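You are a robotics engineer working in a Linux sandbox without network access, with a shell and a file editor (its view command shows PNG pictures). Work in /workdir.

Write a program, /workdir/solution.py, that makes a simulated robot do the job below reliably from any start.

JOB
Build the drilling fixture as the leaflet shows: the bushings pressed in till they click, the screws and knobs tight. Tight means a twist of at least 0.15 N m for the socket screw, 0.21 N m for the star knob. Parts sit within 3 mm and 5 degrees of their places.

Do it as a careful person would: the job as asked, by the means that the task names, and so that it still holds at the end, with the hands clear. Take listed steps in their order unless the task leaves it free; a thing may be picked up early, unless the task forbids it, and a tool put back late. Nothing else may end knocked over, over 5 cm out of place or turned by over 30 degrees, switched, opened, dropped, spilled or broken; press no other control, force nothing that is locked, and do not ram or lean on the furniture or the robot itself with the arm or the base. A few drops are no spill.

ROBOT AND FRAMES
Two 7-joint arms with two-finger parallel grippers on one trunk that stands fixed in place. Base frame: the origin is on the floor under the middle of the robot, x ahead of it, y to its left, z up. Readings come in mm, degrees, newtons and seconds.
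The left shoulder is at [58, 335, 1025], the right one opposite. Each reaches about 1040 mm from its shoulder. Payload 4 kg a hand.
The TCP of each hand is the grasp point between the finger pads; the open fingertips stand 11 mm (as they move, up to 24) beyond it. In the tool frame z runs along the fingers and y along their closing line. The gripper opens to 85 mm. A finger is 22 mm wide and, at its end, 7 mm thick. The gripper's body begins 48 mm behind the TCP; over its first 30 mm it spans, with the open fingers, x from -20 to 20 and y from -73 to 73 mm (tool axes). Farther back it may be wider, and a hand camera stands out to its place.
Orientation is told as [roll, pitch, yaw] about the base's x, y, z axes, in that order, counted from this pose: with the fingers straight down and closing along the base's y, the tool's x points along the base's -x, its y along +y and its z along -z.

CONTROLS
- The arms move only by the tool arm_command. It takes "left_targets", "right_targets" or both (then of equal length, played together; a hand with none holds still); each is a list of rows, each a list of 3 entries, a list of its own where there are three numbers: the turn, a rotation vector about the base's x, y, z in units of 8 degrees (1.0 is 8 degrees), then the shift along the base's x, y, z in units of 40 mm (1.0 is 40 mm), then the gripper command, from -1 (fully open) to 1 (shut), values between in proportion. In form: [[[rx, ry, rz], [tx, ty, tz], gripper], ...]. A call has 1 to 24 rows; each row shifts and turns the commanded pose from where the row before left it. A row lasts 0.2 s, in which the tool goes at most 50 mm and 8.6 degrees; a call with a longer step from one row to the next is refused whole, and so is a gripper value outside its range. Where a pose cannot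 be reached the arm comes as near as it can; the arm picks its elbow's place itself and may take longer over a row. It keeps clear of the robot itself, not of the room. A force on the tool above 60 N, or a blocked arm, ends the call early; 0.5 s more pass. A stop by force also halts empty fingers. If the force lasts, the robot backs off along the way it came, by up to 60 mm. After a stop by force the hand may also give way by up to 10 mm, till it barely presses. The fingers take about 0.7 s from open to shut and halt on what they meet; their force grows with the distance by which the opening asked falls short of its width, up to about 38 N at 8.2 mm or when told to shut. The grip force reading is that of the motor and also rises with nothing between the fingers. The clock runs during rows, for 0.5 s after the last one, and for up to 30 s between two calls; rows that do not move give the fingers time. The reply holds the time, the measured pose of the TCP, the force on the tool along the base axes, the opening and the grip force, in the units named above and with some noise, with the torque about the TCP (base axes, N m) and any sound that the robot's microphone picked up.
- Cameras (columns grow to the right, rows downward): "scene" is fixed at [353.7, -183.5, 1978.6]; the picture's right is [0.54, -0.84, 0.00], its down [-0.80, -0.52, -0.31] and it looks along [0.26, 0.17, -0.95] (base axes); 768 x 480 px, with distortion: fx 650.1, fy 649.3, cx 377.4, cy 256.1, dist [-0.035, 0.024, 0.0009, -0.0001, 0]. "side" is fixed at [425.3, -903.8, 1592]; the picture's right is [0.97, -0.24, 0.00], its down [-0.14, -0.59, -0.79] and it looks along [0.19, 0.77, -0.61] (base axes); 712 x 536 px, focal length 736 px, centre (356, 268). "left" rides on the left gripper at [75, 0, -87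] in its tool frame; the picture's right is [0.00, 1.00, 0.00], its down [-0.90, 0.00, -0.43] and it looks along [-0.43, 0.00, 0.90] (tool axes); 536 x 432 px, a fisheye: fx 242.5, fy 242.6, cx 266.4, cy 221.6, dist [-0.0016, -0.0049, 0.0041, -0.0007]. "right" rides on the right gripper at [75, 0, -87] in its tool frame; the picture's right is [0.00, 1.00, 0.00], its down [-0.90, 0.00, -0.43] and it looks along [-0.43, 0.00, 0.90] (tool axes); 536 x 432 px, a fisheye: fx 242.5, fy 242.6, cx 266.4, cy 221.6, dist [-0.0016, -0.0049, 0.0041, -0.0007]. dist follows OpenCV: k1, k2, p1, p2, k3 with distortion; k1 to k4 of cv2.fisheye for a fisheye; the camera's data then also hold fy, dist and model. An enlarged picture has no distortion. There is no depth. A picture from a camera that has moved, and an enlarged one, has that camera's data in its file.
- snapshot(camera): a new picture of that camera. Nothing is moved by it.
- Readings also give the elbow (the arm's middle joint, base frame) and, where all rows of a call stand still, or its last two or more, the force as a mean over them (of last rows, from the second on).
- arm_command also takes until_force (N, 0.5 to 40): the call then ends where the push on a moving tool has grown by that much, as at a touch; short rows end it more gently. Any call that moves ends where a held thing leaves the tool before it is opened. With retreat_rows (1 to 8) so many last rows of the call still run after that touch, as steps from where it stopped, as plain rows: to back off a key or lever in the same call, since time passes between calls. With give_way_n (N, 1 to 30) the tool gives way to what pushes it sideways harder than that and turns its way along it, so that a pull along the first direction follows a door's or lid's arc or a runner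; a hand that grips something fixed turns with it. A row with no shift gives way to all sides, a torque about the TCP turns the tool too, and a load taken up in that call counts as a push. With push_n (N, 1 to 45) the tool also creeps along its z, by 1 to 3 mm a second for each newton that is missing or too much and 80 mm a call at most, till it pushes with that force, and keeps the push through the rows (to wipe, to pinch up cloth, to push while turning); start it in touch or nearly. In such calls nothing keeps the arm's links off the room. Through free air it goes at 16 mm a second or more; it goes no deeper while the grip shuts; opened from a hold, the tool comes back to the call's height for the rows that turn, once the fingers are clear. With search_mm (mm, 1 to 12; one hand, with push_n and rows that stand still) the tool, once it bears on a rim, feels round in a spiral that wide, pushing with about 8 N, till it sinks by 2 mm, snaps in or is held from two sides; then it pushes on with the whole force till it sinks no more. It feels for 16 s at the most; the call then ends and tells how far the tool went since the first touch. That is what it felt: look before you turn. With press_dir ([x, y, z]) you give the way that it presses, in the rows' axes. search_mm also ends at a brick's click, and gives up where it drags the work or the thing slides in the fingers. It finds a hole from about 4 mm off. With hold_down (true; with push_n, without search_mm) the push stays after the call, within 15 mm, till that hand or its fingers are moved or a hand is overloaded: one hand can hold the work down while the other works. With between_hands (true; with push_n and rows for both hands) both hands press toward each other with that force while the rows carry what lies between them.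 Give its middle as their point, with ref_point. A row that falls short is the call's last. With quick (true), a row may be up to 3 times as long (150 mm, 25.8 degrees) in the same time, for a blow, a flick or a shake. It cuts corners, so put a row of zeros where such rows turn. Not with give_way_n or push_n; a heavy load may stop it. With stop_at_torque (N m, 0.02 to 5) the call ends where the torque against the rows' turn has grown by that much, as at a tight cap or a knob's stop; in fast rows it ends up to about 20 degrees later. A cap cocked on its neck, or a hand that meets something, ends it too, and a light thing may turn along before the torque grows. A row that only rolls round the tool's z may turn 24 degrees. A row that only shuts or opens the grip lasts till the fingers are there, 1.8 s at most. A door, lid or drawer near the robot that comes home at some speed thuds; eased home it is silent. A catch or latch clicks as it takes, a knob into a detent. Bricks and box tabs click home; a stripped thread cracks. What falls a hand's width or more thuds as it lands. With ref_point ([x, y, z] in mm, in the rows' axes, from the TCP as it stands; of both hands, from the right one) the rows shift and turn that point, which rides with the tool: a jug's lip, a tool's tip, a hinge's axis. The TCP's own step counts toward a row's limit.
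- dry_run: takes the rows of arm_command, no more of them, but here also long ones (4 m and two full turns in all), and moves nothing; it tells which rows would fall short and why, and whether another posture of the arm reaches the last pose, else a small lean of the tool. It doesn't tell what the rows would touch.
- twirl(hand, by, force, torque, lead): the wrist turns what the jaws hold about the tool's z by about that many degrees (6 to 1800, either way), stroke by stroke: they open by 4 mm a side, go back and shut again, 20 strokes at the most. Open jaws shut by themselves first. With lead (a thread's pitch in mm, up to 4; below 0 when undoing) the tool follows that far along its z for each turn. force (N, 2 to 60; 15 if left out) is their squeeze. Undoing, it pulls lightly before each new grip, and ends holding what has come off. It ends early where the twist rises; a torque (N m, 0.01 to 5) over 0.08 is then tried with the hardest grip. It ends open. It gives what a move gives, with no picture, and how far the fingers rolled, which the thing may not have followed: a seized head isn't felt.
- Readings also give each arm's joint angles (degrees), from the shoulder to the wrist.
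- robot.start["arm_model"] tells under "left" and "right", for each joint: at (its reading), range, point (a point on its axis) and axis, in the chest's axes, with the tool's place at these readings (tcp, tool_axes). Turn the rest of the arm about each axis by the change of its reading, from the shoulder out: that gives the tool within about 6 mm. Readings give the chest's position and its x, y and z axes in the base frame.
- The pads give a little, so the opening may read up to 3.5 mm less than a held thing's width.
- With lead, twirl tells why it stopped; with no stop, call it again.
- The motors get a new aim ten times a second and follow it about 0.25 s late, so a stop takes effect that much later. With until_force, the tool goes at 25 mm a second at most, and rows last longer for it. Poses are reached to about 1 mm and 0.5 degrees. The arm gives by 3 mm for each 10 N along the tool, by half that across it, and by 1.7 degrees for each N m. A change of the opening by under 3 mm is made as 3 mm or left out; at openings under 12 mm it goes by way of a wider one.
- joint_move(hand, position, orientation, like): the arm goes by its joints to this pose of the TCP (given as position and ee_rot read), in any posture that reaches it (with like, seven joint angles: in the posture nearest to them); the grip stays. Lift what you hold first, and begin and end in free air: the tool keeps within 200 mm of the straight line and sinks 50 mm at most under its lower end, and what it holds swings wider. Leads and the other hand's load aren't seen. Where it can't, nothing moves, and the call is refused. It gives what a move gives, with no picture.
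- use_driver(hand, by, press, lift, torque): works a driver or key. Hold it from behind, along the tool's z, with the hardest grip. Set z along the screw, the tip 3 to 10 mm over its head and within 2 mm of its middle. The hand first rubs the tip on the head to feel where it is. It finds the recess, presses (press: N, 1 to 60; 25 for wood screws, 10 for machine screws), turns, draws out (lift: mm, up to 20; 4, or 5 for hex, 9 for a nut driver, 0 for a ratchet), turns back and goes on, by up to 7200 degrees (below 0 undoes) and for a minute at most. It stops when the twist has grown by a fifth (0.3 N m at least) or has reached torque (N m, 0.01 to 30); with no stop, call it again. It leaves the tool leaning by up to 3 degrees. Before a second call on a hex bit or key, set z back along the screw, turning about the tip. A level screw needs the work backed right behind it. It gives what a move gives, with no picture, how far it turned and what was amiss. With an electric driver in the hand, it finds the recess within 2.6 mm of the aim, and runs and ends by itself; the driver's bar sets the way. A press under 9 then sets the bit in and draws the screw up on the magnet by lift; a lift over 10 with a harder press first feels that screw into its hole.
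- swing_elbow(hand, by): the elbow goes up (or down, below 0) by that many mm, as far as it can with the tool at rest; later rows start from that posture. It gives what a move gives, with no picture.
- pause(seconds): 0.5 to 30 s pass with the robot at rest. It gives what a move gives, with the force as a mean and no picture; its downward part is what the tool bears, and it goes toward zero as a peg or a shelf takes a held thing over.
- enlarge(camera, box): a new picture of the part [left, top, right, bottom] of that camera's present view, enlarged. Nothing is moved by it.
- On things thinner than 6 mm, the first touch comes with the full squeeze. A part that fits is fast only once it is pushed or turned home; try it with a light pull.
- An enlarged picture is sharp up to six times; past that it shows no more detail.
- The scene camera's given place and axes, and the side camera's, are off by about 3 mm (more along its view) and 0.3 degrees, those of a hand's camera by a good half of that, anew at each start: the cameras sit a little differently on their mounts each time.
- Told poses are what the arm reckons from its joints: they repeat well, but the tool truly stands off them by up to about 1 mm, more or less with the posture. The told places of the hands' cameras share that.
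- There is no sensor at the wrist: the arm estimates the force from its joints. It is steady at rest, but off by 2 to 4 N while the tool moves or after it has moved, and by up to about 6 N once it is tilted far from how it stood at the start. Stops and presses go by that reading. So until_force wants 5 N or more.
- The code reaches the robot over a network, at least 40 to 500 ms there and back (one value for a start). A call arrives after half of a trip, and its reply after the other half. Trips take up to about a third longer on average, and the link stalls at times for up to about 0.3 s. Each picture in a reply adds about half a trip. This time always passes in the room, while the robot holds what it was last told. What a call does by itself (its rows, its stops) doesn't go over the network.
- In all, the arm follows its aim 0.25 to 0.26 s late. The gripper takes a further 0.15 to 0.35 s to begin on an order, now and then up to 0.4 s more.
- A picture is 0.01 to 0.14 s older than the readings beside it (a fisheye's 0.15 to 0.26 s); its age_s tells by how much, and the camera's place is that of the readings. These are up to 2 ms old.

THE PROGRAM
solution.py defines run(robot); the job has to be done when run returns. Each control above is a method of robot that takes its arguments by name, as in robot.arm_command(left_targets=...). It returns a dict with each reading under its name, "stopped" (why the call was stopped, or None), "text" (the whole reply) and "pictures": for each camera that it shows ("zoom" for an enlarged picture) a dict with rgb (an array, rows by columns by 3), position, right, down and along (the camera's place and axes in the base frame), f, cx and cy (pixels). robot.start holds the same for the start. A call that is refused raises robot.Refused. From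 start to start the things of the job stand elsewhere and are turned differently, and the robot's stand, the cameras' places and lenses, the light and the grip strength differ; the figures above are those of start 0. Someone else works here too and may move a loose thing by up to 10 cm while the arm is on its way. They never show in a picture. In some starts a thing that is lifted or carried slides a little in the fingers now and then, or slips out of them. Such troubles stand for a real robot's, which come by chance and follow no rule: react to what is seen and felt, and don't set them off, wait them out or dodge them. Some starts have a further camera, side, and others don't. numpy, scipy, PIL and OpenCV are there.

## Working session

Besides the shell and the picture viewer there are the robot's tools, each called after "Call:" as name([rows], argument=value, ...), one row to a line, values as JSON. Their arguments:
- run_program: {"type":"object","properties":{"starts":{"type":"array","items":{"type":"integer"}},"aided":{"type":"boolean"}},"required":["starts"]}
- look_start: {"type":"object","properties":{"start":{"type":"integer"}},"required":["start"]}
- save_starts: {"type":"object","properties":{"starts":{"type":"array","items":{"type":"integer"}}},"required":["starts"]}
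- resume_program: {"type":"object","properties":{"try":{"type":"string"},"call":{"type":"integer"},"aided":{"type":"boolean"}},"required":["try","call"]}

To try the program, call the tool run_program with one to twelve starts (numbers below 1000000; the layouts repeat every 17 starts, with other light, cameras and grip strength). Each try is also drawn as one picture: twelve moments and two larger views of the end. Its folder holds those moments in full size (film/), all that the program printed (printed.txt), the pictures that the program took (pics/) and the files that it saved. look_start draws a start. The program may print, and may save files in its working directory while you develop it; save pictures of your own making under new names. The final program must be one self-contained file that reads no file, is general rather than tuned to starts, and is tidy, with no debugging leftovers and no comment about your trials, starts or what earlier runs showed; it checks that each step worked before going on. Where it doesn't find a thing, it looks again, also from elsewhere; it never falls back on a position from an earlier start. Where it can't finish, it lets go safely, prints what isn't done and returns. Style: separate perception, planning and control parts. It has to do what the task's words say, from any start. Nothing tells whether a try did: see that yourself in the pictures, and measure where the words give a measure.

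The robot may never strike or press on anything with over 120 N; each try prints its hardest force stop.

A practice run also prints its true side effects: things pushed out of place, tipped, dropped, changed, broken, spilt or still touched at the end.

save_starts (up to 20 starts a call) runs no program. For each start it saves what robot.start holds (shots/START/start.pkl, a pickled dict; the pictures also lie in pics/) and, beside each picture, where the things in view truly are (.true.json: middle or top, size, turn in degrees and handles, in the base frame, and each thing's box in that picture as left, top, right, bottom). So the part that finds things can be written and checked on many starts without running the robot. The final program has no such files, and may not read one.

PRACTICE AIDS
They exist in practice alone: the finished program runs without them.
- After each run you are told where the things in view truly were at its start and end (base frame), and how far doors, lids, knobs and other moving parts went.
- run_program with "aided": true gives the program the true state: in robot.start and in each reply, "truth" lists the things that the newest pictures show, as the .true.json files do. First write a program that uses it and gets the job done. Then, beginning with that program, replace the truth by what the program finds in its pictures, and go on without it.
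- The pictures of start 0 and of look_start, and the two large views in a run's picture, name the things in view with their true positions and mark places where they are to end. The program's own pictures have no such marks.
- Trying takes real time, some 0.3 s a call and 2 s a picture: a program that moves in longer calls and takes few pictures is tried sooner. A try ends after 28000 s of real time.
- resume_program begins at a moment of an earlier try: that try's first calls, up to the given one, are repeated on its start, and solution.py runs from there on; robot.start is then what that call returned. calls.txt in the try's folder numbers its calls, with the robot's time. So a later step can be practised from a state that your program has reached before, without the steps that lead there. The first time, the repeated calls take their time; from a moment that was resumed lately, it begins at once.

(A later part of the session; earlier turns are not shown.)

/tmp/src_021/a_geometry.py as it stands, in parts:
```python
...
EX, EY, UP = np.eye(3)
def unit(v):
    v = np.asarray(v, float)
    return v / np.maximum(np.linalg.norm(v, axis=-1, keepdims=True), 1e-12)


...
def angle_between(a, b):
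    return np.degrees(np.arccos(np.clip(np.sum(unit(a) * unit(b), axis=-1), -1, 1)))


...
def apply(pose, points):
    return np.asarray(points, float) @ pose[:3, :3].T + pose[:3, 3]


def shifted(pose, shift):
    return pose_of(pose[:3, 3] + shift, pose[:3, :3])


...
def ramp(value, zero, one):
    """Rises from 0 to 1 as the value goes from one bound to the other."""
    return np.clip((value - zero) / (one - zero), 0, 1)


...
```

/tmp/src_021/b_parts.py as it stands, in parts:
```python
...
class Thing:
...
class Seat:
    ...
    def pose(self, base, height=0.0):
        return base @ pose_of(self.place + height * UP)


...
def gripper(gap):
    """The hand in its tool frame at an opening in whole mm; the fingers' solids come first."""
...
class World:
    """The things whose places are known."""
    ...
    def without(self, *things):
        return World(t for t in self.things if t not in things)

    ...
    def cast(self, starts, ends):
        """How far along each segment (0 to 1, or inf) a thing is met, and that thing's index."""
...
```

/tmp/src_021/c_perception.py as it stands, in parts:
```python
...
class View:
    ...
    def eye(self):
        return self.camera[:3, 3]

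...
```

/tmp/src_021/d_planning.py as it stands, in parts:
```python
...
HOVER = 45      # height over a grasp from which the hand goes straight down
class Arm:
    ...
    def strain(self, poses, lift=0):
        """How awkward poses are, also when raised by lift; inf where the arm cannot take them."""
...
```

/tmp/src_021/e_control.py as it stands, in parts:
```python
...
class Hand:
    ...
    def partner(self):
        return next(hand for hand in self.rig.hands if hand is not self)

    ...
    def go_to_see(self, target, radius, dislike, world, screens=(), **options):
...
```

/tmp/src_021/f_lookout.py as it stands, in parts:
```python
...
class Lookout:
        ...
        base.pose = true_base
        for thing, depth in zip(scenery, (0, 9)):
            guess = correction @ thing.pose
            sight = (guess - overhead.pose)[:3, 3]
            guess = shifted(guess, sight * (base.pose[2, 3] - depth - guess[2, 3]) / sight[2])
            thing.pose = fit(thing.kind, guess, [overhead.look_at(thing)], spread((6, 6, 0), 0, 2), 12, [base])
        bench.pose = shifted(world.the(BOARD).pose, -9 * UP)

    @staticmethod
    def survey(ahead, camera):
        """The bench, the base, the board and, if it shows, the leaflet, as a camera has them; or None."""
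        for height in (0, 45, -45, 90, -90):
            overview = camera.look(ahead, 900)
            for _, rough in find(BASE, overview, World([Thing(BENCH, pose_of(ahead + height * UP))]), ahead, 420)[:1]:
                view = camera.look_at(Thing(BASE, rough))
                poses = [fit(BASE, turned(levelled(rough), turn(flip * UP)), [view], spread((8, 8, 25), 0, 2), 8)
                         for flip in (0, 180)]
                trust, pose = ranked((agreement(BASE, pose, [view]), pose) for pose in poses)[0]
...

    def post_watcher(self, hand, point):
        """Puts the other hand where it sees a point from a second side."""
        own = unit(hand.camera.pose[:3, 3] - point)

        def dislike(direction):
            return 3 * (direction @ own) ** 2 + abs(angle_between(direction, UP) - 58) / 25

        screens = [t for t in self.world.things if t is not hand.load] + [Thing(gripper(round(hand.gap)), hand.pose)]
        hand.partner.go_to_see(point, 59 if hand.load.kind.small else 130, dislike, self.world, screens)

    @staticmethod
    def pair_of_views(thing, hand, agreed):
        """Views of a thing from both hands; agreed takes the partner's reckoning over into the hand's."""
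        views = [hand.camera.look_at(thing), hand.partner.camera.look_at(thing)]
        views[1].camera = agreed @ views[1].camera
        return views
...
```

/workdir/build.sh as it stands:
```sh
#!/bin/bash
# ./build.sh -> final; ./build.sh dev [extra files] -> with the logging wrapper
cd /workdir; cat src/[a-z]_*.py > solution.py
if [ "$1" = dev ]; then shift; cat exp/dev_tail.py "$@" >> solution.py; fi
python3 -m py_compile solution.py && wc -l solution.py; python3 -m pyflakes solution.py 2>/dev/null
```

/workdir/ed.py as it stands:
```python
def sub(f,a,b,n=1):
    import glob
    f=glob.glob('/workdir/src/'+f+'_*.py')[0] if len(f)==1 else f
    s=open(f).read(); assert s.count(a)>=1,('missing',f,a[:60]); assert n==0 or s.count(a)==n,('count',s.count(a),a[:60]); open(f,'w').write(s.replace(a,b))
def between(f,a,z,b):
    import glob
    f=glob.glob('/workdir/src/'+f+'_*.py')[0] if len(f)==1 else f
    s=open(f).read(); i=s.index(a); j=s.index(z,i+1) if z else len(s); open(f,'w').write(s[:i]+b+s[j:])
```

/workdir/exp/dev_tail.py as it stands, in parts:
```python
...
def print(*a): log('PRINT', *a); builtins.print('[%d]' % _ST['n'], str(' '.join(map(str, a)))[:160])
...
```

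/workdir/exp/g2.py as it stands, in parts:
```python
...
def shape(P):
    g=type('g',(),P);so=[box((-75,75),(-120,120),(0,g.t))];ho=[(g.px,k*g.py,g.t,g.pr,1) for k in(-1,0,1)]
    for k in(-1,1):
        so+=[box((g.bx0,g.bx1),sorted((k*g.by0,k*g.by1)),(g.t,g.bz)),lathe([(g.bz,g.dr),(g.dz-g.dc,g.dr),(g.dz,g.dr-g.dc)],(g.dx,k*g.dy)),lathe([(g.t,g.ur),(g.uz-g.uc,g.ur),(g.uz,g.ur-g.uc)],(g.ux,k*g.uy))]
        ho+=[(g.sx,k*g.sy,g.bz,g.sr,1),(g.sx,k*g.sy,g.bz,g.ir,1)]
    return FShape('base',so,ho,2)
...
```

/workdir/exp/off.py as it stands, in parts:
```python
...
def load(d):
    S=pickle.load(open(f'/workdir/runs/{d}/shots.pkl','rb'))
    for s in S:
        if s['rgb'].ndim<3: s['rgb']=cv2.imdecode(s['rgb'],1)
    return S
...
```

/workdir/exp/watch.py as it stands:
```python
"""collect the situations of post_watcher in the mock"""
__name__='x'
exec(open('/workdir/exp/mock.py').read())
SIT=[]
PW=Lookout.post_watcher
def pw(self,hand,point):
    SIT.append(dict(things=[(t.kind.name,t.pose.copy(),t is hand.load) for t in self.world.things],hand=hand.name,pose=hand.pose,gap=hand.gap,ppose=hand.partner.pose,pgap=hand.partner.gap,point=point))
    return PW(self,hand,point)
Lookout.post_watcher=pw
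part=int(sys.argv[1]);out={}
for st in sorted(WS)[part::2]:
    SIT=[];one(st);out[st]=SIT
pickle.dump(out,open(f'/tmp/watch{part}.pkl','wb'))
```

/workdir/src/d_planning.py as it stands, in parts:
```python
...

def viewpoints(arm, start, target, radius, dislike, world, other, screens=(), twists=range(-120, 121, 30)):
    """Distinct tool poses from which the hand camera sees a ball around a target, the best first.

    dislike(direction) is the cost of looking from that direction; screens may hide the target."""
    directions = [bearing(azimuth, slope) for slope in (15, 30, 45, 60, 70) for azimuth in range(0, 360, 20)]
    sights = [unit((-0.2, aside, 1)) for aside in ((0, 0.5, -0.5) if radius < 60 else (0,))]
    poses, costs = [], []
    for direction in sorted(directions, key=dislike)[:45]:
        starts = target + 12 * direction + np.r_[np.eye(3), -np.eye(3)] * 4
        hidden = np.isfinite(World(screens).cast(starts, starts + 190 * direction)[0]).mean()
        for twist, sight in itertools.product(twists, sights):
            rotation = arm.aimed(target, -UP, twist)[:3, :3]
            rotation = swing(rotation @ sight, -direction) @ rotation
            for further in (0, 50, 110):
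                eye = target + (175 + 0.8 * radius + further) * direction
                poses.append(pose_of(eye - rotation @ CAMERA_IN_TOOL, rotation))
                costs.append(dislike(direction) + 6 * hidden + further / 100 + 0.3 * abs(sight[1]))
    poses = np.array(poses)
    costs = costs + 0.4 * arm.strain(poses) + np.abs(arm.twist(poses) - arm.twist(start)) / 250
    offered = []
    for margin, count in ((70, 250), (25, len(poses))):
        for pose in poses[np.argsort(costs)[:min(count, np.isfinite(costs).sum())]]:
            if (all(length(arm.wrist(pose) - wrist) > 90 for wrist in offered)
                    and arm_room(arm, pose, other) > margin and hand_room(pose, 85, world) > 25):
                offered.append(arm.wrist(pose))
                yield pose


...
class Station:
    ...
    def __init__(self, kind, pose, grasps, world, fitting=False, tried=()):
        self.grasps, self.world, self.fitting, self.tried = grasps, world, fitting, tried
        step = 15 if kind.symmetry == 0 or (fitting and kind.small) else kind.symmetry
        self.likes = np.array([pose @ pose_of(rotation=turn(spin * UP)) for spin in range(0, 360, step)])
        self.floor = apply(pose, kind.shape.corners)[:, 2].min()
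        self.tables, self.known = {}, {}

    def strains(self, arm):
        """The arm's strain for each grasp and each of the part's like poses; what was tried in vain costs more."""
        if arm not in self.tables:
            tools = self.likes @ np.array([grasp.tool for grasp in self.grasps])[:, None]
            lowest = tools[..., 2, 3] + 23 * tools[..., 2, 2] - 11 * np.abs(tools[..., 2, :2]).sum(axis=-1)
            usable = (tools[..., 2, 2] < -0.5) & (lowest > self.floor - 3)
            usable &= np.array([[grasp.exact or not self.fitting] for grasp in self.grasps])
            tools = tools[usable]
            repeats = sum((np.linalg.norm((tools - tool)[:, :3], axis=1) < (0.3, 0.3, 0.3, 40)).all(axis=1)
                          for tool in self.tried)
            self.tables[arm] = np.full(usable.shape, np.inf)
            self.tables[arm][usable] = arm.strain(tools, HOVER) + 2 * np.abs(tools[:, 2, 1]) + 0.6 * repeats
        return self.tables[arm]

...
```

```bash
cd /workdir; export OMP_NUM_THREADS=1; cat ed.py; PYTHONPATH=. python3 - <<'E'
from ed import *
between('f','    def post_watcher','    @staticmethod\n    def pair_of_views','''    def post_watcher(self, hand, point):
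        """Puts the other hand where it will see the held part from a second side once that is just over a point."""
        thing, lowered = hand.load, (point[2] + 4 - hand.load.pose[2, 3]) * UP
        own = unit(hand.camera.pose[:3, 3] + lowered - point)
        fingers = Thing(gripper(round(hand.gap)), shifted(hand.pose, lowered))
        screens = World([fingers, *self.world.without(thing).things])
        marks = apply(shifted(thing.pose, lowered), thing.kind.shape.points[::23])

        def dislike(direction):
            return (3 * (direction @ own) ** 2 + abs(angle_between(direction, UP) - 58) / 25
                    + 10 * share_hidden(marks + 2 * direction, direction, screens) ** 2)

        hand.partner.go_to_see(point, 59 if thing.kind.small else 130, dislike, self.world)

''')
sub('d','''def viewpoints(arm,''','''def share_hidden(points, direction, screens):
    return np.isfinite(screens.cast(points, points + 190 * direction)[0]).mean()


def viewpoints(arm,''')
sub('d','''    for direction in sorted(directions, key=dislike)[:45]:
        starts = target + 12 * direction + np.r_[np.eye(3), -np.eye(3)] * 4
        hidden = np.isfinite(World(screens).cast(starts, starts + 190 * direction)[0]).mean()
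''','''    for direction in sorted(directions, key=dislike)[:45]:
        marks = target + 12 * direction + np.r_[np.eye(3), -np.eye(3)] * 4
        cost = dislike(direction) + 6 * share_hidden(marks, direction, World(screens))
''')
sub('d','costs.append(dislike(direction) + 6 * hidden + further','costs.append(cost + further')
E
sed -n '/def post_watcher/,/def pair_of_views/p' src/f_lookout.py | tail -8; time python3 exp/watch2.py
```

```text
def sub(f,a,b,n=1):
    import glob
    f=glob.glob('/workdir/src/'+f+'_*.py')[0] if len(f)==1 else f
    s=open(f).read(); assert s.count(a)>=1,('missing',f,a[:60]); assert n==0 or s.count(a)==n,('count',s.count(a),a[:60]); open(f,'w').write(s.replace(a,b))
def between(f,a,z,b):
    import glob
    f=glob.glob('/workdir/src/'+f+'_*.py')[0] if len(f)==1 else f
    s=open(f).read(); i=s.index(a); j=s.index(z,i+1) if z else len(s); open(f,'w').write(s[:i]+b+s[j:])
        def dislike(direction):
            return (3 * (direction @ own) ** 2 + abs(angle_between(direction, UP) - 58) / 25
                    + 10 * share_hidden(marks + 2 * direction, direction, screens) ** 2)

        hand.partner.go_to_see(point, 59 if thing.kind.small else 130, dislike, self.world)

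    @staticmethod
    def pair_of_views(thing, hand, agreed):
bridge left 2:0.84/102/45/276 4:0.84/64/61/277 5:0.80/47/60/327 6:0.77/46/60/327 7:0.76/103/61/327 14:0.79/94/61/327 16:0.83/55/61/277
bridge right 0:0.74/93/61/327 1:0.74/93/61/327 3:0.74/93/61/327 8:0.82/50/45/386 9:0.84/64/61/277 10:0.67/86/71/388 11:0.77/47/61/327 12:0.82/50/45/386 15:0.74/93/61/327
fence left 0:0.77/45/60/327 1:0.79/65/61/277 2:0.78/55/61/277 3:0.78/55/61/277 5:0.77/45/60/327 6:0.77/45/60/327 7:0.91/54/46/386 8:0.75/57/61/277 14:0.91/54/46/386 15:0.78/55/61/277 16:0.78/55/61/277
fence right 4:0.77/46/61/327 9:0.77/46/61/327 10:0.77/46/61/327 11:0.77/46/61/327 12:0.77/46/61/327
green bushing right 0:0.75/77/46/330 1:0.71/53/71/271 2:0.75/45/71/271 3:0.75/45/71/271 4:0.71/53/71/331 5:0.75/77/46/330 6:0.75/77/46/330 7:0.75/77/46/330 8:0.71/53/71/271 9:0.71/53/71/331 10:0.71/53/71/331 11:0.71/53/71/331 12:0.71/53/71/331 14:0.75/77/46/330 15:0.75/45/71/271 16:0.75/45/71/271
red bushing right 0:0.89/79/46/330 1:0.83/93/61/331 2:0.85/77/46/330 3:0.89/79/46/330 4:0.83/93/61/331 5:0.89/79/46/330 6:0.89/79/46/330 7:0.84/49/71/271 8:0.83/93/61/331 9:0.83/93/61/331 10:0.83/93/61/331 11:0.83/93/61/331 12:0.83/93/61/331 14:0.84/49/71/271 15:0.89/79/46/330 16:0.89/79/46/330
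socket screw left 0:1.00/67/61/270 0:0.92/67/61/220 3:0.96/67/61/220 4:0.90/77/71/221 5:0.91/123/46/219 5:0.92/67/61/220 7:1.00/67/61/270 7:1.00/67/61/270 8:0.91/123/46/219 9:0.90/77/71/221 12:0.90/77/71/221 12:1.00/77/61/220 14:0.91/123/46/219 15:1.00/85/61/220 16:1.00/77/61/220
socket screw right 1:1.00/68/61/220 1:0.93/67/61/270 2:1.00/77/61/220 2:1.00/77/61/220 3:0.93/67/61/270 4:0.93/78/15/328 6:0.98/85/61/220 6:1.00/68/61/270 8:0.93/67/61/270 9:0.93/67/61/270 10:1.00/77/61/220 10:1.00/88/71/221 11:0.88/114/61/220 11:1.00/78/71/221 14:1.00/77/61/220 15:0.94/78/15/328 16:0.75/109/61/221
star knob left 0:0.76/83/61/331 0:0.91/55/61/270 2:0.73/73/61/331 3:0.63/79/61/331 3:0.73/49/61/270 4:0.81/48/61/270 5:0.76/83/61/331 5:0.91/55/61/270 6:0.76/83/61/331 6:0.91/55/61/270 7:0.71/91/61/331 7:0.73/49/61/270 8:0.81/48/61/270 9:0.81/48/61/270 10:0.81/48/61/270 11:0.81/48/61/270 14:0.71/91/61/331 14:0.92/56/61/270 15:0.63/79/61/331 15:0.73/49/61/270 16:0.63/79/61/331
star knob right 1:0.70/83/61/331 1:0.70/83/61/331 2:0.70/74/61/331 4:0.80/66/71/271 8:0.70/83/61/331 9:0.70/83/61/331 10:0.92/56/61/270 11:0.70/74/61/331 12:0.70/83/61/331 12:0.70/83/61/331 16:0.70/83/61/331
stop pin right 0:0.62/62/71/331 1:0.58/80/61/331 2:0.61/62/71/331 3:0.62/62/71/331 4:0.69/62/71/331 5:0.62/62/71/331 6:0.62/62/71/331 7:0.72/57/71/331 8:0.58/80/61/331 9:0.58/80/61/331 10:0.58/80/61/331 11:0.75/78/46/330 12:0.58/80/61/331 14:0.72/57/71/331 15:0.62/62/71/331 16:0.75/78/46/330
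yellow bushing right 0:0.91/79/46/330 1:0.84/93/61/331 2:0.91/79/46/330 3:0.91/79/46/330 4:0.84/93/61/331 5:0.91/79/46/330 6:0.91/79/46/330 7:0.86/49/71/271 8:0.84/93/61/331 9:0.84/93/61/331 10:0.84/93/61/331 11:0.84/93/61/331 12:0.84/93/61/331 14:0.84/39/61/270 15:0.91/79/46/330 16:0.91/79/46/330
real	1m51.382s
user	1m50.871s
sys	0m0.236s
```

```bash
cd /workdir; export OMP_NUM_THREADS=1; python3 - <<'E'
import pickle,numpy as np
S={**pickle.load(open('/tmp/watch0.pkl','rb')),**pickle.load(open('/tmp/watch1.pkl','rb'))}
for st in sorted(S):
    o=[]
    for s in S[st]:
        n=[n for n,p,l in s['things'] if l][0]
        if 'screw' in n:
            z=-s['pose'][:3,2];o.append('%s y%.0f lean %.0f az %.0f'%(s['hand'],s['point'][1],np.degrees(np.arccos(z[2])),np.degrees(np.arctan2(z[1],z[0]))%360))
    print(st,o)
E
```

```text
0 ['left y30 lean 40 az 105', 'left y-130 lean 40 az 105']
1 ['right y-70 lean 40 az 255', 'right y-230 lean 40 az 240']
2 ['right y-20 lean 50 az 255', 'right y-180 lean 50 az 255']
3 ['left y-20 lean 40 az 105', 'right y-180 lean 40 az 240']
4 ['left y-70 lean 40 az 105', 'right y-230 lean 60 az 120']
5 ['left y30 lean 50 az 90', 'left y-130 lean 40 az 105']
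6 ['right y30 lean 60 az 270', 'right y-130 lean 40 az 255']
7 ['left y130 lean 40 az 105', 'left y-30 lean 40 az 105']
8 ['left y-70 lean 50 az 90', 'right y-230 lean 40 az 240']
9 ['left y-70 lean 40 az 105', 'right y-230 lean 40 az 240']
10 ['right y-70 lean 50 az 255', 'right y-230 lean 50 az 255']
11 ['right y-70 lean 30 az 300', 'right y-230 lean 40 az 255']
12 ['left y-70 lean 40 az 105', 'left y-230 lean 50 az 105']
14 ['left y130 lean 50 az 90', 'right y-30 lean 50 az 255']
15 ['left y-20 lean 60 az 90', 'right y-180 lean 60 az 120']
16 ['left y-20 lean 50 az 90', 'right y-180 lean 50 az 255']
```

```bash
cd /workdir; export OMP_NUM_THREADS=1; PYTHONPATH=. python3 - <<'E'
from ed import *
sub('d','''        self.grasps, self.world, self.fitting, self.tried = grasps, world, fitting, tried
        step = 15 if kind.symmetry == 0 or (fitting and kind.small) else kind.symmetry
''','''        self.grasps, self.world, self.fitting, self.tried = grasps, world, fitting, tried
        self.watched = fitting and kind.small       # the other hand needs a free view from its side
        step = 15 if kind.symmetry == 0 or self.watched else kind.symmetry
''')
sub('d','''            self.tables[arm] = np.full(usable.shape, np.inf)
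            self.tables[arm][usable] = arm.strain(tools, HOVER) + 2 * np.abs(tools[:, 2, 1]) + 0.6 * repeats
''','''            screening = self.watched * ramp(arm.side * tools[:, 1, 2], 0.2, 0.7)
            self.tables[arm] = np.full(usable.shape, np.inf)
            self.tables[arm][usable] = (arm.strain(tools, HOVER) + 2 * np.abs(tools[:, 2, 1]) + 0.6 * repeats
                                        + 5 * screening)
''')
E
J=2 timeout 560 python3 exp/mock.py 4 15 0 1 11 14 16 6 2>&1 | tail -50
```

```text
   socket screw [ 565. -429.  755.] r c0.4 l4/5 w13 [ 646. -442.  758.] 0s
   socket screw [ 651. -435.  755.] r c3.4 l45/40 w13 fit 0s
== 15/0 picks 13 rows 2836 42s
   bridge [835. 281. 753.] l c2.8 l24/20 w32 [590. -95. 751.] 0s
   socket screw [ 856. -315.  755.] r ROUGH2.5 c3.5 l16/16 w34 [598.   9. 757.] 0s
   socket screw [590.   5. 755.] l c3.9 l24/60 w13 fit 0s
   socket screw [ 654. -383.  755.] r c1.7 l22/24 w13 [ 656. -393.  757.] 0s
   socket screw [ 660. -385.  755.] r c3.5 l44/40 w13 fit 0s
== 0/0 picks 12 rows 2704 39s
   socket screw [890. -52. 746.] r ROUGH3.4 c5.0 l32/17 w34 [590.   4. 757.] 0s
   socket screw [590.  -5. 755.] l c3.5 l44/40 w13 fit 0s
   socket screw [ 617. -113.  755.] r c0.8 l6/5 w13 [590.   4. 757.] 0s
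   socket screw [590.  -5. 755.] l c3.4 l45/40 w13 fit 0s
== 1/0 picks 14 rows 2854 52s
   bridge [839. 224. 754.] l c1.1 l23/20 w32 [610.  35. 751.] 0s
   socket screw [ 540. -318.  751.] r c0.8 l8/15 w13 [ 636. -463.  757.] 0s
   socket screw [ 695. -401.  755.] r ROUGH1.7 c3.2 l18/16 w14 [590. -64. 757.] 0s
   socket screw [590. -55. 755.] r c3.5 l44/40 w13 fit 0s
   socket screw [ 640. -455.  755.] r c3.4 l45/40 w13 fit 0s
   star knob [ 614. -128.  762.] r c0.2 l10/10 w31 [ 650. -435.  751.] 0s
   fence [677. 233. 757.] l c3.4 l33/30 w28 fit 0s
== 11/0 picks 14 rows 2851 45s
   bridge [ 867. -137.  756.] NONE
   socket screw [ 620. -198.  755.] r c0.5 l5/5 w13 [ 653. -451.  758.] 0s
   push base [0. 0. 0.] [-70.  -0.  -0.] True
   push bridge [0. 0. 0.] [-96.   2.   0.] True
Setback: the fingers cannot get at the bridge.
   bridge [ 771. -135.  756.] r c2.2 l20/20 w32 fit 0s
   socket screw [ 604. -419.  755.] r c0.4 l4/5 w13 [ 586. -463.  758.] 0s
   socket screw [ 661. -455.  755.] r c0.4 l5/5 w13 [ 656. -443.  758.] 0s
   socket screw [ 660. -435.  755.] r c3.4 l55/30 w13 fit 0s
   socket screw [ 591. -455.  755.] r c3.5 l44/40 w13 fit 0s
== 14/0 picks 14 rows 2989 57s
   socket screw [851. -57. 755.] r ROUGH1.6 c2.5 l32/9 w34 [590.   4. 757.] 0s
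   socket screw [590.  -5. 755.] l c3.5 l34/50 w13 fit 0s
   socket screw [ 717. -109.  755.] r ROUGH1.9 c2.4 l8/8 w34 [ 646. -227.  757.] 0s
   socket screw [ 650. -235.  755.] r c3.5 l34/50 w13 fit 0s
   star knob [581. 148. 761.] l c0.0 l0/0 w31 [710. 355. 751.] 0s
   star knob [507.  70. 756.] l c1.6 l2/24 w36 [710. 366. 760.] 0s
   star knob [710. 355. 764.] l c2.4 l35/30 w36 fit 0s
== 16/0 picks 12 rows 2656 41s
   socket screw [ 855. -341.  755.] r ROUGH2.1 c3.6 l18/21 w14 [594.  53. 757.] 0s
   socket screw [590.  45. 755.] l c3.5 l34/50 w13 fit 0s
   socket screw [ 621. -373.  755.] r c4.3 l35/50 w13 fit 0s
   star knob [572. -45. 762.] r c0.5 l10/10 w31 [ 660. -385.  751.] 0s
== 6/0 picks 11 rows 2538 37s
   bridge [774. 298. 756.] l c2.1 l15/20 w32 fit 0s
   socket screw [550. -62. 754.] r c3.0 l19/60 w13 fit 0s
   socket screw [ 817. -207.  755.] r ROUGH4.0 c5.4 l18/18 w14 [ 656. -343.  757.] 0s
   socket screw [ 660. -335.  755.] r c3.5 l44/40 w13 fit 0s
```

```bash
cd /workdir; bash build.sh dev; rm -rf /tmp/src_022; cp -r src /tmp/src_022
```

```text
2364 solution.py
```

Call:
run_program(starts=[207,208,209,210,211,215,220])

```text
start 207: the program ran to its end; ended at 2498 s after 1231 calls; force stops 0; side effects: none; picture: runs/022_start207/film.png
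truly, at the start (base frame, mm): bushing bridge middle [582.0, -65.0, 756.0], turned 99.0 degrees; fixture fence middle [772.0, 73.0, 767.0], turned 167.0 degrees; stop pin middle [747.0, -295.0, 773.0], turned -90.0 degrees; socket screw middle [896.0, -344.0, 745.0], turned -8.0 degrees; socket screw middle [568.0, -307.0, 754.0], turned -180.0 degrees; star knob middle [746.0, 287.0, 753.0], turned 159.0 degrees; star knob middle [668.0, 205.0, 762.0], turned 3.0 degrees; red drill bushing middle [705.0, -295.0, 770.0], turned -90.0 degrees; yellow drill bushing middle [610.0, -295.0, 770.0], turned -90.0 degrees; green drill bushing middle [657.0, -295.0, 770.0], turned -90.0 degrees; t-handle hex key middle [760.0, -385.0, 812.0], turned -90.0 degrees
truly, at the end (base frame, mm): bushing bridge middle [706.0, -100.0, 796.0], turned -90.0 degrees; fixture fence middle [776.0, -101.0, 778.0], turned 89.0 degrees; stop pin middle [670.0, -145.0, 769.0], turned -39.0 degrees; socket screw middle [706.0, -180.0, 794.0], turned 114.0 degrees; socket screw middle [707.0, -20.0, 794.0], turned 69.0 degrees; star knob middle [777.0, -31.0, 802.0], turned 70.0 degrees; star knob middle [776.0, -171.0, 802.0], turned -90.0 degrees; red drill bushing middle [706.0, -62.0, 802.0], turned -49.0 degrees; yellow drill bushing middle [706.0, -100.0, 802.0], turned -60.0 degrees; green drill bushing middle [706.0, -138.0, 802.0], turned -61.0 degrees
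[349] Setback: the socket screw is not between the fingers.
[546] The left screw bears 0.23 N m.
[600] The right screw bears 0.21 N m.
[1039] The left knob bears 0.66 N m.
[1129] The right knob bears 0.38 N m.
[1231] The drilling fixture is built.
[1231] real 2805 cpu 213 sim 2494 MB 409

start 208: the program ran to its end; ended at 2372 s after 1179 calls; force stops 0; side effects: none; picture: runs/022_start208/film.png
truly, at the start (base frame, mm): bushing bridge middle [715.0, 100.0, 763.0], turned 0.0 degrees; fixture fence middle [715.0, 32.0, 767.0], turned 0.0 degrees; stop pin middle [747.0, -345.0, 773.0], turned -90.0 degrees; socket screw middle [565.0, -429.0, 754.0], turned -122.0 degrees; socket screw middle [698.0, -420.0, 754.0], turned -67.0 degrees; star knob middle [745.0, 157.0, 762.0], turned -27.0 degrees; star knob middle [814.0, 299.0, 753.0], turned -121.0 degrees; red drill bushing middle [705.0, -345.0, 770.0], turned -90.0 degrees; yellow drill bushing middle [610.0, -345.0, 770.0], turned -90.0 degrees; green drill bushing middle [657.0, -345.0, 770.0], turned -90.0 degrees; t-handle hex key middle [760.0, -435.0, 812.0], turned -90.0 degrees; fixture parts board middle [715.0, -150.0, 769.0], turned -90.0 degrees; drilling fixture base middle [725.0, -150.0, 777.0], turned -90.0 degrees
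truly, at the end (base frame, mm): bushing bridge middle [707.0, -149.0, 796.0], turned -90.0 degrees; fixture fence middle [778.0, -149.0, 778.0], turned 89.0 degrees; stop pin middle [671.0, -193.0, 769.0], turned -42.0 degrees; socket screw middle [707.0, -229.0, 794.0], turned -159.0 degrees; socket screw middle [708.0, -69.0, 794.0], turned 43.0 degrees; star knob middle [777.0, -219.0, 802.0], turned -61.0 degrees; star knob middle [778.0, -79.0, 802.0], turned -164.0 degrees; red drill bushing middle [708.0, -111.0, 802.0], turned -52.0 degrees; yellow drill bushing middle [707.0, -149.0, 802.0], turned -64.0 degrees; green drill bushing middle [707.0, -187.0, 802.0], turned -46.0 degrees
[182] Setback: the socket screw is not between the fingers.
[236] Setback: the socket screw is not between the fingers.
[511] The left screw bears 0.23 N m.
[573] The right screw bears 0.18 N m.
[975] The left knob bears 0.43 N m.
[1068] The right knob bears 0.36 N m.
[1179] The drilling fixture is built.
[1179] real 2837 cpu 249 sim 2369 MB 436

start 209: the program ran to its end; ended at 2603 s after 1303 calls; force stops 0; side effects: none; picture: runs/022_start209/film.png
truly, at the start (base frame, mm): bushing bridge middle [822.0, 338.0, 747.0], turned 6.0 degrees; fixture fence middle [696.0, 119.0, 767.0], turned 169.0 degrees; stop pin middle [747.0, -245.0, 773.0], turned -90.0 degrees; socket screw middle [618.0, -319.0, 754.0], turned -143.0 degrees; socket screw middle [537.0, -166.0, 745.0], turned -21.0 degrees; star knob middle [850.0, 59.0, 762.0], turned 17.0 degrees; star knob middle [602.0, 363.0, 753.0], turned -113.0 degrees; red drill bushing middle [705.0, -245.0, 770.0], turned -90.0 degrees; yellow drill bushing middle [610.0, -245.0,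 770.0], turned -90.0 degrees; green drill bushing middle [657.0, -245.0, 770.0], turned -90.0 degrees; t-handle hex key middle [760.0, -335.0, 812.0], turned -90.0 degrees; fixture parts board middle [715.0, -50.0, 769.0], turned -90.0 degrees; drilling fixture base middle [725.0, -50.0, 777.0], turned -90.0 degrees
truly, at the end (base frame, mm): bushing bridge middle [705.0, -49.0, 796.0], turned -90.0 degrees; fixture fence middle [775.0, -50.0, 778.0], turned 90.0 degrees; stop pin middle [669.0, -94.0, 769.0], turned -41.0 degrees; socket screw middle [705.0, -129.0, 794.0], turned 90.0 degrees; socket screw middle [705.0, 31.0, 794.0], turned -137.0 degrees; star knob middle [775.0, -119.0, 802.0], turned -59.0 degrees; star knob middle [775.0, 21.0, 802.0], turned 166.0 degrees; red drill bushing middle [705.0, -11.0, 802.0], turned -42.0 degrees; yellow drill bushing middle [705.0, -49.0, 802.0], turned -72.0 degrees; green drill bushing middle [705.0, -87.0, 802.0], turned -55.0 degrees; hinge box middle [610.0, -685.0, 748.0], turned -6.0 degrees
[216] Setback: the socket screw is not between the fingers.
[265] Setback: the socket screw is not between the fingers.
[311] Setback: the socket screw is not between the fingers.
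[630] The left screw bears 0.22 N m.
[695] The right screw bears 0.21 N m.
[1095] The left knob bears 0.55 N m.
[1193] The right knob bears 0.41 N m.
[1303] The drilling fixture is built.
[1303] real 3089 cpu 273 sim 2601 MB 389

start 210: the program ran to its end; ended at 2711 s after 1458 calls; force stops 0; side effects: none; picture: runs/022_start210/film.png
truly, at the start (base frame, mm): bushing bridge middle [774.0, 298.0, 757.0], turned 85.0 degrees; fixture fence middle [715.0, 132.0, 767.0], turned 0.0 degrees; stop pin middle [747.0, -245.0, 773.0], turned -90.0 degrees; socket screw middle [818.0, -207.0, 754.0], turned 55.0 degrees; socket screw middle [550.0, -62.0, 754.0], turned 120.0 degrees; star knob middle [855.0, 292.0, 762.0], turned 125.0 degrees; star knob middle [711.0, 366.0, 753.0], turned -96.0 degrees; red drill bushing middle [705.0, -245.0, 770.0], turned -90.0 degrees; yellow drill bushing middle [610.0, -245.0, 770.0], turned -90.0 degrees; green drill bushing middle [657.0, -245.0, 770.0], turned -90.0 degrees; t-handle hex key middle [760.0, -335.0, 812.0], turned -90.0 degrees; fixture parts board middle [715.0, -50.0, 769.0], turned -90.0 degrees; drilling fixture base middle [725.0, -50.0, 777.0], turned -90.0 degrees
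truly, at the end (base frame, mm): bushing bridge middle [705.0, -50.0, 796.0], turned -91.0 degrees; fixture fence middle [775.0, -51.0, 778.0], turned -90.0 degrees; stop pin middle [668.0, -95.0, 769.0], turned -42.0 degrees; socket screw middle [704.0, -130.0, 794.0], turned -78.0 degrees; socket screw middle [706.0, 30.0, 794.0], turned -113.0 degrees; star knob middle [774.0, -121.0, 802.0], turned 60.0 degrees; star knob middle [776.0, 19.0, 802.0], turned -150.0 degrees; red drill bushing middle [705.0, -12.0, 802.0], turned -36.0 degrees; yellow drill bushing middle [705.0, -50.0, 802.0], turned -50.0 degrees; green drill bushing middle [704.0, -88.0, 802.0], turned -57.0 degrees; hinge box middle [610.0, -685.0, 748.0], turned -6.0 degrees
[329] Setback: the fingers missed the socket screw.
[364] Setback: the fingers missed the socket screw.
[419] Setback: the fingers missed the socket screw.
[468] Setback: the fingers missed the socket screw.
[508] Setback: the fingers missed the socket screw.
[715] The left screw bears 0.21 N m.
[768] The right screw bears 0.21 N m.
[896] Setback: the yellow bushing is not between the fingers.
[1260] The left knob bears 0.57 N m.
[1358] The right knob bears 0.55 N m.
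[1458] The drilling fixture is built.
[1458] real 3296 cpu 374 sim 2708 MB 427

start 211: the program ran to its end; ended at 2572 s after 1320 calls; force stops 0; side effects: none; picture: runs/022_start211/film.png
truly, at the start (base frame, mm): bushing bridge middle [598.0, 332.0, 759.0], turned 131.0 degrees; fixture fence middle [867.0, 170.0, 760.0], turned -92.0 degrees; stop pin middle [747.0, -145.0, 773.0], turned -90.0 degrees; socket screw middle [665.0, -210.0, 754.0], turned -104.0 degrees; socket screw middle [621.0, 28.0, 754.0], turned -150.0 degrees; star knob middle [822.0, 368.0, 762.0], turned -50.0 degrees; star knob middle [732.0, 396.0, 762.0], turned 56.0 degrees; red drill bushing middle [705.0, -145.0, 770.0], turned -90.0 degrees; yellow drill bushing middle [610.0, -145.0, 770.0], turned -90.0 degrees; green drill bushing middle [657.0, -145.0, 770.0], turned -90.0 degrees; t-handle hex key middle [760.0, -235.0, 812.0], turned -90.0 degrees; fixture parts board middle [715.0, 50.0, 769.0], turned -90.0 degrees; drilling fixture base middle [725.0, 50.0, 777.0], turned -90.0 degrees
truly, at the end (base frame, mm): bushing bridge middle [703.0, 50.0, 796.0], turned -91.0 degrees; fixture fence middle [773.0, 48.0, 778.0], turned -91.0 degrees; stop pin middle [667.0, 5.0, 769.0], turned -28.0 degrees; socket screw middle [702.0, -30.0, 794.0], turned 105.0 degrees; socket screw middle [705.0, 130.0, 794.0], turned 108.0 degrees; star knob middle [772.0, -21.0, 802.0], turned -90.0 degrees; star knob middle [775.0, 119.0, 802.0], turned -1.0 degrees; red drill bushing middle [704.0, 88.0, 802.0], turned -19.0 degrees; yellow drill bushing middle [703.0, 50.0, 802.0], turned -43.0 degrees; green drill bushing middle [703.0, 12.0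, 802.0], turned -57.0 degrees; hinge box middle [610.0, -585.0, 748.0], turned -6.0 degrees
[217] Setback: the socket screw is not between the fingers.
[558] The left screw bears 0.23 N m.
[619] The right screw bears 0.23 N m.
[1078] The left knob bears 0.60 N m.
[1187] The right knob bears 0.40 N m.
[1320] The drilling fixture is built.
[1320] real 3022 cpu 226 sim 2568 MB 382

start 215: the program ran to its end; ended at 3000 s after 1361 calls; force stops 0; side effects: none; picture: runs/022_start215/film.png
truly, at the start (base frame, mm): bushing bridge middle [867.0, -137.0, 756.0], turned -91.0 degrees; fixture fence middle [715.0, 32.0, 767.0], turned 0.0 degrees; stop pin middle [747.0, -345.0, 773.0], turned -90.0 degrees; socket screw middle [604.0, -419.0, 754.0], turned -34.0 degrees; socket screw middle [620.0, -199.0, 754.0], turned -137.0 degrees; star knob middle [705.0, 170.0, 762.0], turned 10.0 degrees; star knob middle [669.0, 264.0, 753.0], turned 71.0 degrees; red drill bushing middle [705.0, -345.0, 770.0], turned -90.0 degrees; yellow drill bushing middle [610.0, -345.0, 770.0], turned -90.0 degrees; green drill bushing middle [657.0, -345.0, 770.0], turned -90.0 degrees; t-handle hex key middle [760.0, -435.0, 812.0], turned -90.0 degrees; fixture parts board middle [715.0, -150.0, 769.0], turned -90.0 degrees
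truly, at the end (base frame, mm): bushing bridge middle [704.0, -149.0, 796.0], turned -91.0 degrees; fixture fence middle [775.0, -150.0, 778.0], turned 89.0 degrees; stop pin middle [668.0, -193.0, 769.0], turned -41.0 degrees; socket screw middle [705.0, -69.0, 794.0], turned -150.0 degrees; socket screw middle [703.0, -229.0, 794.0], turned -115.0 degrees; star knob middle [775.0, -80.0, 802.0], turned -18.0 degrees; star knob middle [773.0, -220.0, 802.0], turned -91.0 degrees; red drill bushing middle [705.0, -111.0, 802.0], turned -65.0 degrees; yellow drill bushing middle [704.0, -149.0, 802.0], turned -85.0 degrees; green drill bushing middle [704.0, -187.0, 802.0], turned -92.0 degrees
[168] Setback: the fingers cannot get at the bridge.
[528] The left screw bears 0.22 N m.
[596] The right screw bears 0.21 N m.
[927] Setback: the star knob is no longer where it was.
[1039] Setback: the left knob does not keep still in the fingers.
[1154] The left knob bears 0.42 N m.
[1247] The right knob bears 0.45 N m.
[1361] The drilling fixture is built.
[1361] real 3388 cpu 244 sim 2993 MB 412

start 220: the program ran to its end; ended at 3023 s after 1207 calls; force stops 0; side effects: none; picture: runs/022_start220/film.png
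truly, at the start (base frame, mm): bushing bridge middle [715.0, 150.0, 763.0], turned 0.0 degrees; fixture fence middle [748.0, 293.0, 751.0], turned -174.0 degrees; stop pin middle [747.0, -295.0, 773.0], turned -90.0 degrees; socket screw middle [855.0, -341.0, 754.0], turned -126.0 degrees; socket screw middle [622.0, -374.0, 754.0], turned 102.0 degrees; star knob middle [572.0, -45.0, 762.0], turned 111.0 degrees; star knob middle [593.0, 204.0, 762.0], turned -1.0 degrees; red drill bushing middle [705.0, -295.0, 770.0], turned -90.0 degrees; yellow drill bushing middle [610.0, -295.0, 770.0], turned -90.0 degrees; green drill bushing middle [657.0, -295.0, 770.0], turned -90.0 degrees; t-handle hex key middle [760.0, -385.0, 812.0], turned -90.0 degrees; fixture parts board middle [715.0, -100.0, 769.0], turned -90.0 degrees; drilling fixture base middle [725.0, -100.0, 777.0], turned -90.0 degrees
truly, at the end (base frame, mm): bushing bridge middle [706.0, -99.0, 796.0], turned -90.0 degrees; fixture fence middle [776.0, -99.0, 778.0], turned 90.0 degrees; stop pin middle [670.0, -143.0, 769.0], turned -41.0 degrees; socket screw middle [706.0, -18.0, 794.0], turned 107.0 degrees; socket screw middle [706.0, -178.0, 794.0], turned -113.0 degrees; star knob middle [776.0, -168.0, 802.0], turned -32.0 degrees; star knob middle [776.0, -28.0, 802.0], turned -44.0 degrees; red drill bushing middle [706.0, -61.0, 802.0], turned -41.0 degrees; yellow drill bushing middle [706.0, -99.0, 802.0], turned -67.0 degrees; green drill bushing middle [706.0, -137.0, 802.0], turned -71.0 degrees
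[504] The left screw bears 0.23 N m.
[574] The right screw bears 0.23 N m.
[1002] The left knob bears 0.39 N m.
[1103] The right knob bears 0.51 N m.
[1207] The drilling fixture is built.
[1207] real 3209 cpu 209 sim 3012 MB 420
```

```bash
cd /workdir; cat L; for s in 207 208 209 210 211; do echo == $s; grep -E "plan_transfer socket|PRINT Setback" runs/022_start$s/log.txt | cut -c1-190 | awk '/plan_transfer/{n++; if(n%2==1) next} {print}'; done
```

```text
#!/bin/bash
# L run from to [all]: log lines without / with moves
awk -F'[[ ]' -v a=$2 -v b=$3 '$2>=a && $2<=b' /workdir/runs/$1/log.txt | if [ -z "$4" ]; then grep -vE '^\S+ \S+    \. arm_c [^S]*$'; else cat; fi | sed -E "s/ T \[[^]]*\]//; s/ \([0-9.]+s\)$//; s/\{'by[^}]*\}//; s/ +/ /g; s/\{'until_force': ([0-9]+)\}/uf\1/; s/ [0-9]+s\]/]/" | cut -c1-${W:-210}
== 207
[192 326s]   #229 plan_transfer socket screw right c1.9 fit=0 exact=0 w34.4/39.4 pick [ 562.1 -305.3  774.7] t172.0 y-6.0 put [584.2  -6.1 776.8] t172.1 y18.8 (11.0s)
[232 390s]   #268 plan_transfer socket screw left c3.5 fit=1 exact=1 w13.0/22.0 pick [589.9  20.3 775.5] t135.9 y89.9 put [699.7  -3.  831.8] t140.0 y-74.9 (0.8s)
[296 488s]   #312 plan_transfer socket screw right c2.7 fit=0 exact=0 w34.5/39.5 pick [ 895.3 -344.3  766.9] t156.0 y-6.0 put [593.5  -5.3 777.5] t170.5 y6.8 (6.4s)
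[336 553s]   #349 plan_transfer socket screw right c3.5 fit=1 exact=1 w13.0/22.0 pick [586.  -31.3 775.4] t135.7 y-90.0 put [ 695.8 -195.3  831.8] t140.0 y60.1 (0.7s)
[349 576s] PRINT Setback: the socket screw is not between the fingers.
[384 620s]   #396 plan_transfer socket screw right c5.3 fit=1 exact=1 w13.0/22.0 pick [617.1 -80.4 775.5] t135.9 y137.2 put [ 704.6 -197.7  831.8] t140.0 y90.1 (9.4s)
== 208
[166 281s]   #236 plan_transfer socket screw right c2.5 fit=0 exact=0 w8.0/18.0 pick [ 687.3 -431.7  776.7] t148.0 y48.0 put [589.9 -61.4 778.8] t148.2 y89.9 (10.0s)
[182 311s] PRINT Setback: the socket screw is not between the fingers.
[218 350s]   #286 plan_transfer socket screw right c1.9 fit=0 exact=1 w13.0/22.0 pick [ 687.6 -396.   777.8] t154.3 y-67.4 put [595.7 124.5 779.8] t154.5 y60.0 (11.8s)
[236 392s] PRINT Setback: the socket screw is not between the fingers.
[273 432s]   #336 plan_transfer socket screw left c4.7 fit=1 exact=1 w13.0/22.0 pick [600.2 -80.4 777.2] t155.9 y5.7 put [705.3 -50.  828.4] t120.0 y89.9 (6.8s)
[340 527s]   #381 plan_transfer socket screw right c0.4 fit=0 exact=1 w13.0/22.0 pick [ 557.1 -416.2  775.3] t175.7 y-56.4 put [ 641.6 -456.6  777.3] t175.5 y60.0 (8.9s)
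[384 586s]   #418 plan_transfer socket screw right c3.4 fit=1 exact=1 w13.0/22.0 pick [ 635.3 -464.7  775.4] t135.6 y-121.0 put [ 696.4 -245.   831.9] t140.0 y59.4 (0.6s)
== 209
[162 281s]   #220 plan_transfer socket screw right c1.9 fit=0 exact=0 w34.3/39.3 pick [ 530.4 -166.4  765. ] t180.0 y-0.0 put [583.2 -44.1 776. ] t179.9 y-4.7 (14.0s)
[207 352s]   #259 plan_transfer socket screw left c3.5 fit=1 exact=1 w13.0/22.0 pick [590.3 -19.6 774.5] t125.7 y-93.6 put [705.1  46.1 831.7] t150.0 y89.9 (0.7s)
[216 369s] PRINT Setback: the socket screw is not between the fingers.
[252 406s]   #306 plan_transfer socket screw left c3.6 fit=1 exact=1 w13.0/22.0 pick [588.7 -24.5 777.9] t145.6 y77.5 put [699.9  49.2 829.1] t130.0 y-75.1 (0.6s)
[265 428s] PRINT Setback: the socket screw is not between the fingers.
[300 468s]   #354 plan_transfer socket screw right c5.0 fit=1 exact=1 w13.0/22.0 pick [585.7  18.1 777.6] t155.6 y123.1 put [705.   10.2 828.9] t120.0 y89.9 (7.5s)
[311 492s] PRINT Setback: the socket screw is not between the fingers.
[346 530s]   #401 plan_transfer socket screw right c5.5 fit=1 exact=1 w13.0/22.0 pick [575.6   9.  777.6] t155.6 y127.3 put [705.   10.2 828.9] t120.0 y89.9 (8.5s)
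[447 655s]   #452 plan_transfer socket screw right c1.0 fit=0 exact=1 w13.0/22.0 pick [ 628.4 -325.3  777.6] t164.2 y-28.2 put [596.7  64.7 779.6] t164.5 y60.0 (9.5s)
[490 720s]   #489 plan_transfer socket screw left c3.4 fit=1 exact=1 w13.0/22.0 pick [601.7  75.2 778. ] t145.9 y59.6 put [ 704.9 -110.2  829.1] t130.0 y-90.1 (0.4s)
== 210
[254 347s]   #251 plan_transfer socket screw right c2.8 fit=1 exact=1 w13.0/22.0 pick [562.6 -79.7 777. ] t147.6 y-54.8 put [705.7  10.8 828. ] t130.0 y89.9 (0.4s)
[318 442s]   #295 plan_transfer socket screw right c5.4 fit=0 exact=0 w8.7/22.5 pick [ 806.5 -199.3  781.3] t155.5 y83.9 put [ 666.2 -318.   780.4] t168.5 y35.3 (15.6s)
[329 477s] PRINT Setback: the fingers missed the socket screw.
[356 520s]   #333 plan_transfer socket screw right c5.8 fit=0 exact=0 w13.8/23.6 pick [ 795.8 -198.5  780.5] t162.2 y-62.2 put [ 649.4 -360.3  780.1] t160.0 y43.1 (15.1s)
[364 547s] PRINT Setback: the fingers missed the socket screw.
[402 596s]   #382 plan_transfer socket screw right c5.5 fit=0 exact=0 w9.9/38.2 pick [ 809.6 -200.6  784.6] t154.4 y88.7 put [ 658.4 -321.8  786.5] t154.3 y29.6 (13.2s)
[419 627s] PRINT Setback: the fingers missed the socket screw.
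[457 676s]   #431 plan_transfer socket screw right c5.7 fit=0 exact=0 w7.4/13.1 pick [ 835.2 -193.1  780.4] t146.6 y10.3 put [594.6  55.1 784.7] t154.7 y86.3 (11.3s)
[468 702s] PRINT Setback: the fingers missed the socket screw.
[495 743s]   #468 plan_transfer socket screw right c5.0 fit=0 exact=0 w9.1/39.1 pick [ 824.5 -201.5  785.8] t163.1 y-90.1 put [ 648.5 -345.8  785.3] t157.2 y1.9 (11.1s)
[508 771s] PRINT Setback: the fingers missed the socket screw.
[546 815s]   #517 plan_transfer socket screw right c2.6 fit=0 exact=0 w8.1/13.1 pick [ 859.  -208.   777.2] t156.0 y-0.0 put [592.6  66.3 779.3] t155.8 y89.2 (5.9s)
[585 875s]   #554 plan_transfer socket screw right c3.6 fit=1 exact=1 w13.0/22.0 pick [592.1  27.9 775.7] t135.7 y89.8 put [ 705.4 -147.9  832.2] t140.0 y-90.1 (0.6s)
[896 1668s] PRINT Setback: the yellow bushing is not between the fingers.
== 211
[161 269s]   #222 plan_transfer socket screw left c0.4 fit=0 exact=1 w13.0/22.0 pick [620.3  42.  775.2] t175.7 y-85.2 put [590.1  58.9 777.1] t175.5 y-90.0 (10.0s)
[205 332s]   #261 plan_transfer socket screw left c3.5 fit=1 exact=1 w13.0/22.0 pick [591.1  71.3 775.2] t135.6 y88.9 put [700.5 146.7 831.7] t140.0 y-75.0 (0.7s)
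[217 351s] PRINT Setback: the socket screw is not between the fingers.
[252 392s]   #308 plan_transfer socket screw right c1.0 fit=0 exact=1 w13.0/22.0 pick [599.   58.5 775.5] t174.3 y79.8 put [590.2 -30.4 777.5] t174.5 y90.0 (10.2s)
[298 455s]   #347 plan_transfer socket screw left c3.5 fit=1 exact=1 w13.0/22.0 pick [591.4 -23.5 777.2] t145.6 y-92.1 put [705.  149.6 828.4] t130.0 y90.0 (0.7s)
[378 561s]   #392 plan_transfer socket screw right c2.0 fit=0 exact=1 w13.0/22.0 pick [ 675.3 -209.1  777.6] t154.3 y11.3 put [590.5  64.2 779.6] t154.5 y90.0 (9.2s)
[419 622s]   #429 plan_transfer socket screw left c3.4 fit=1 exact=1 w13.0/22.0 pick [588.7  78.9 775.2] t135.6 y90.7 put [700.4 -13.3 831.7] t140.0 y-75.0 (0.6s)
```

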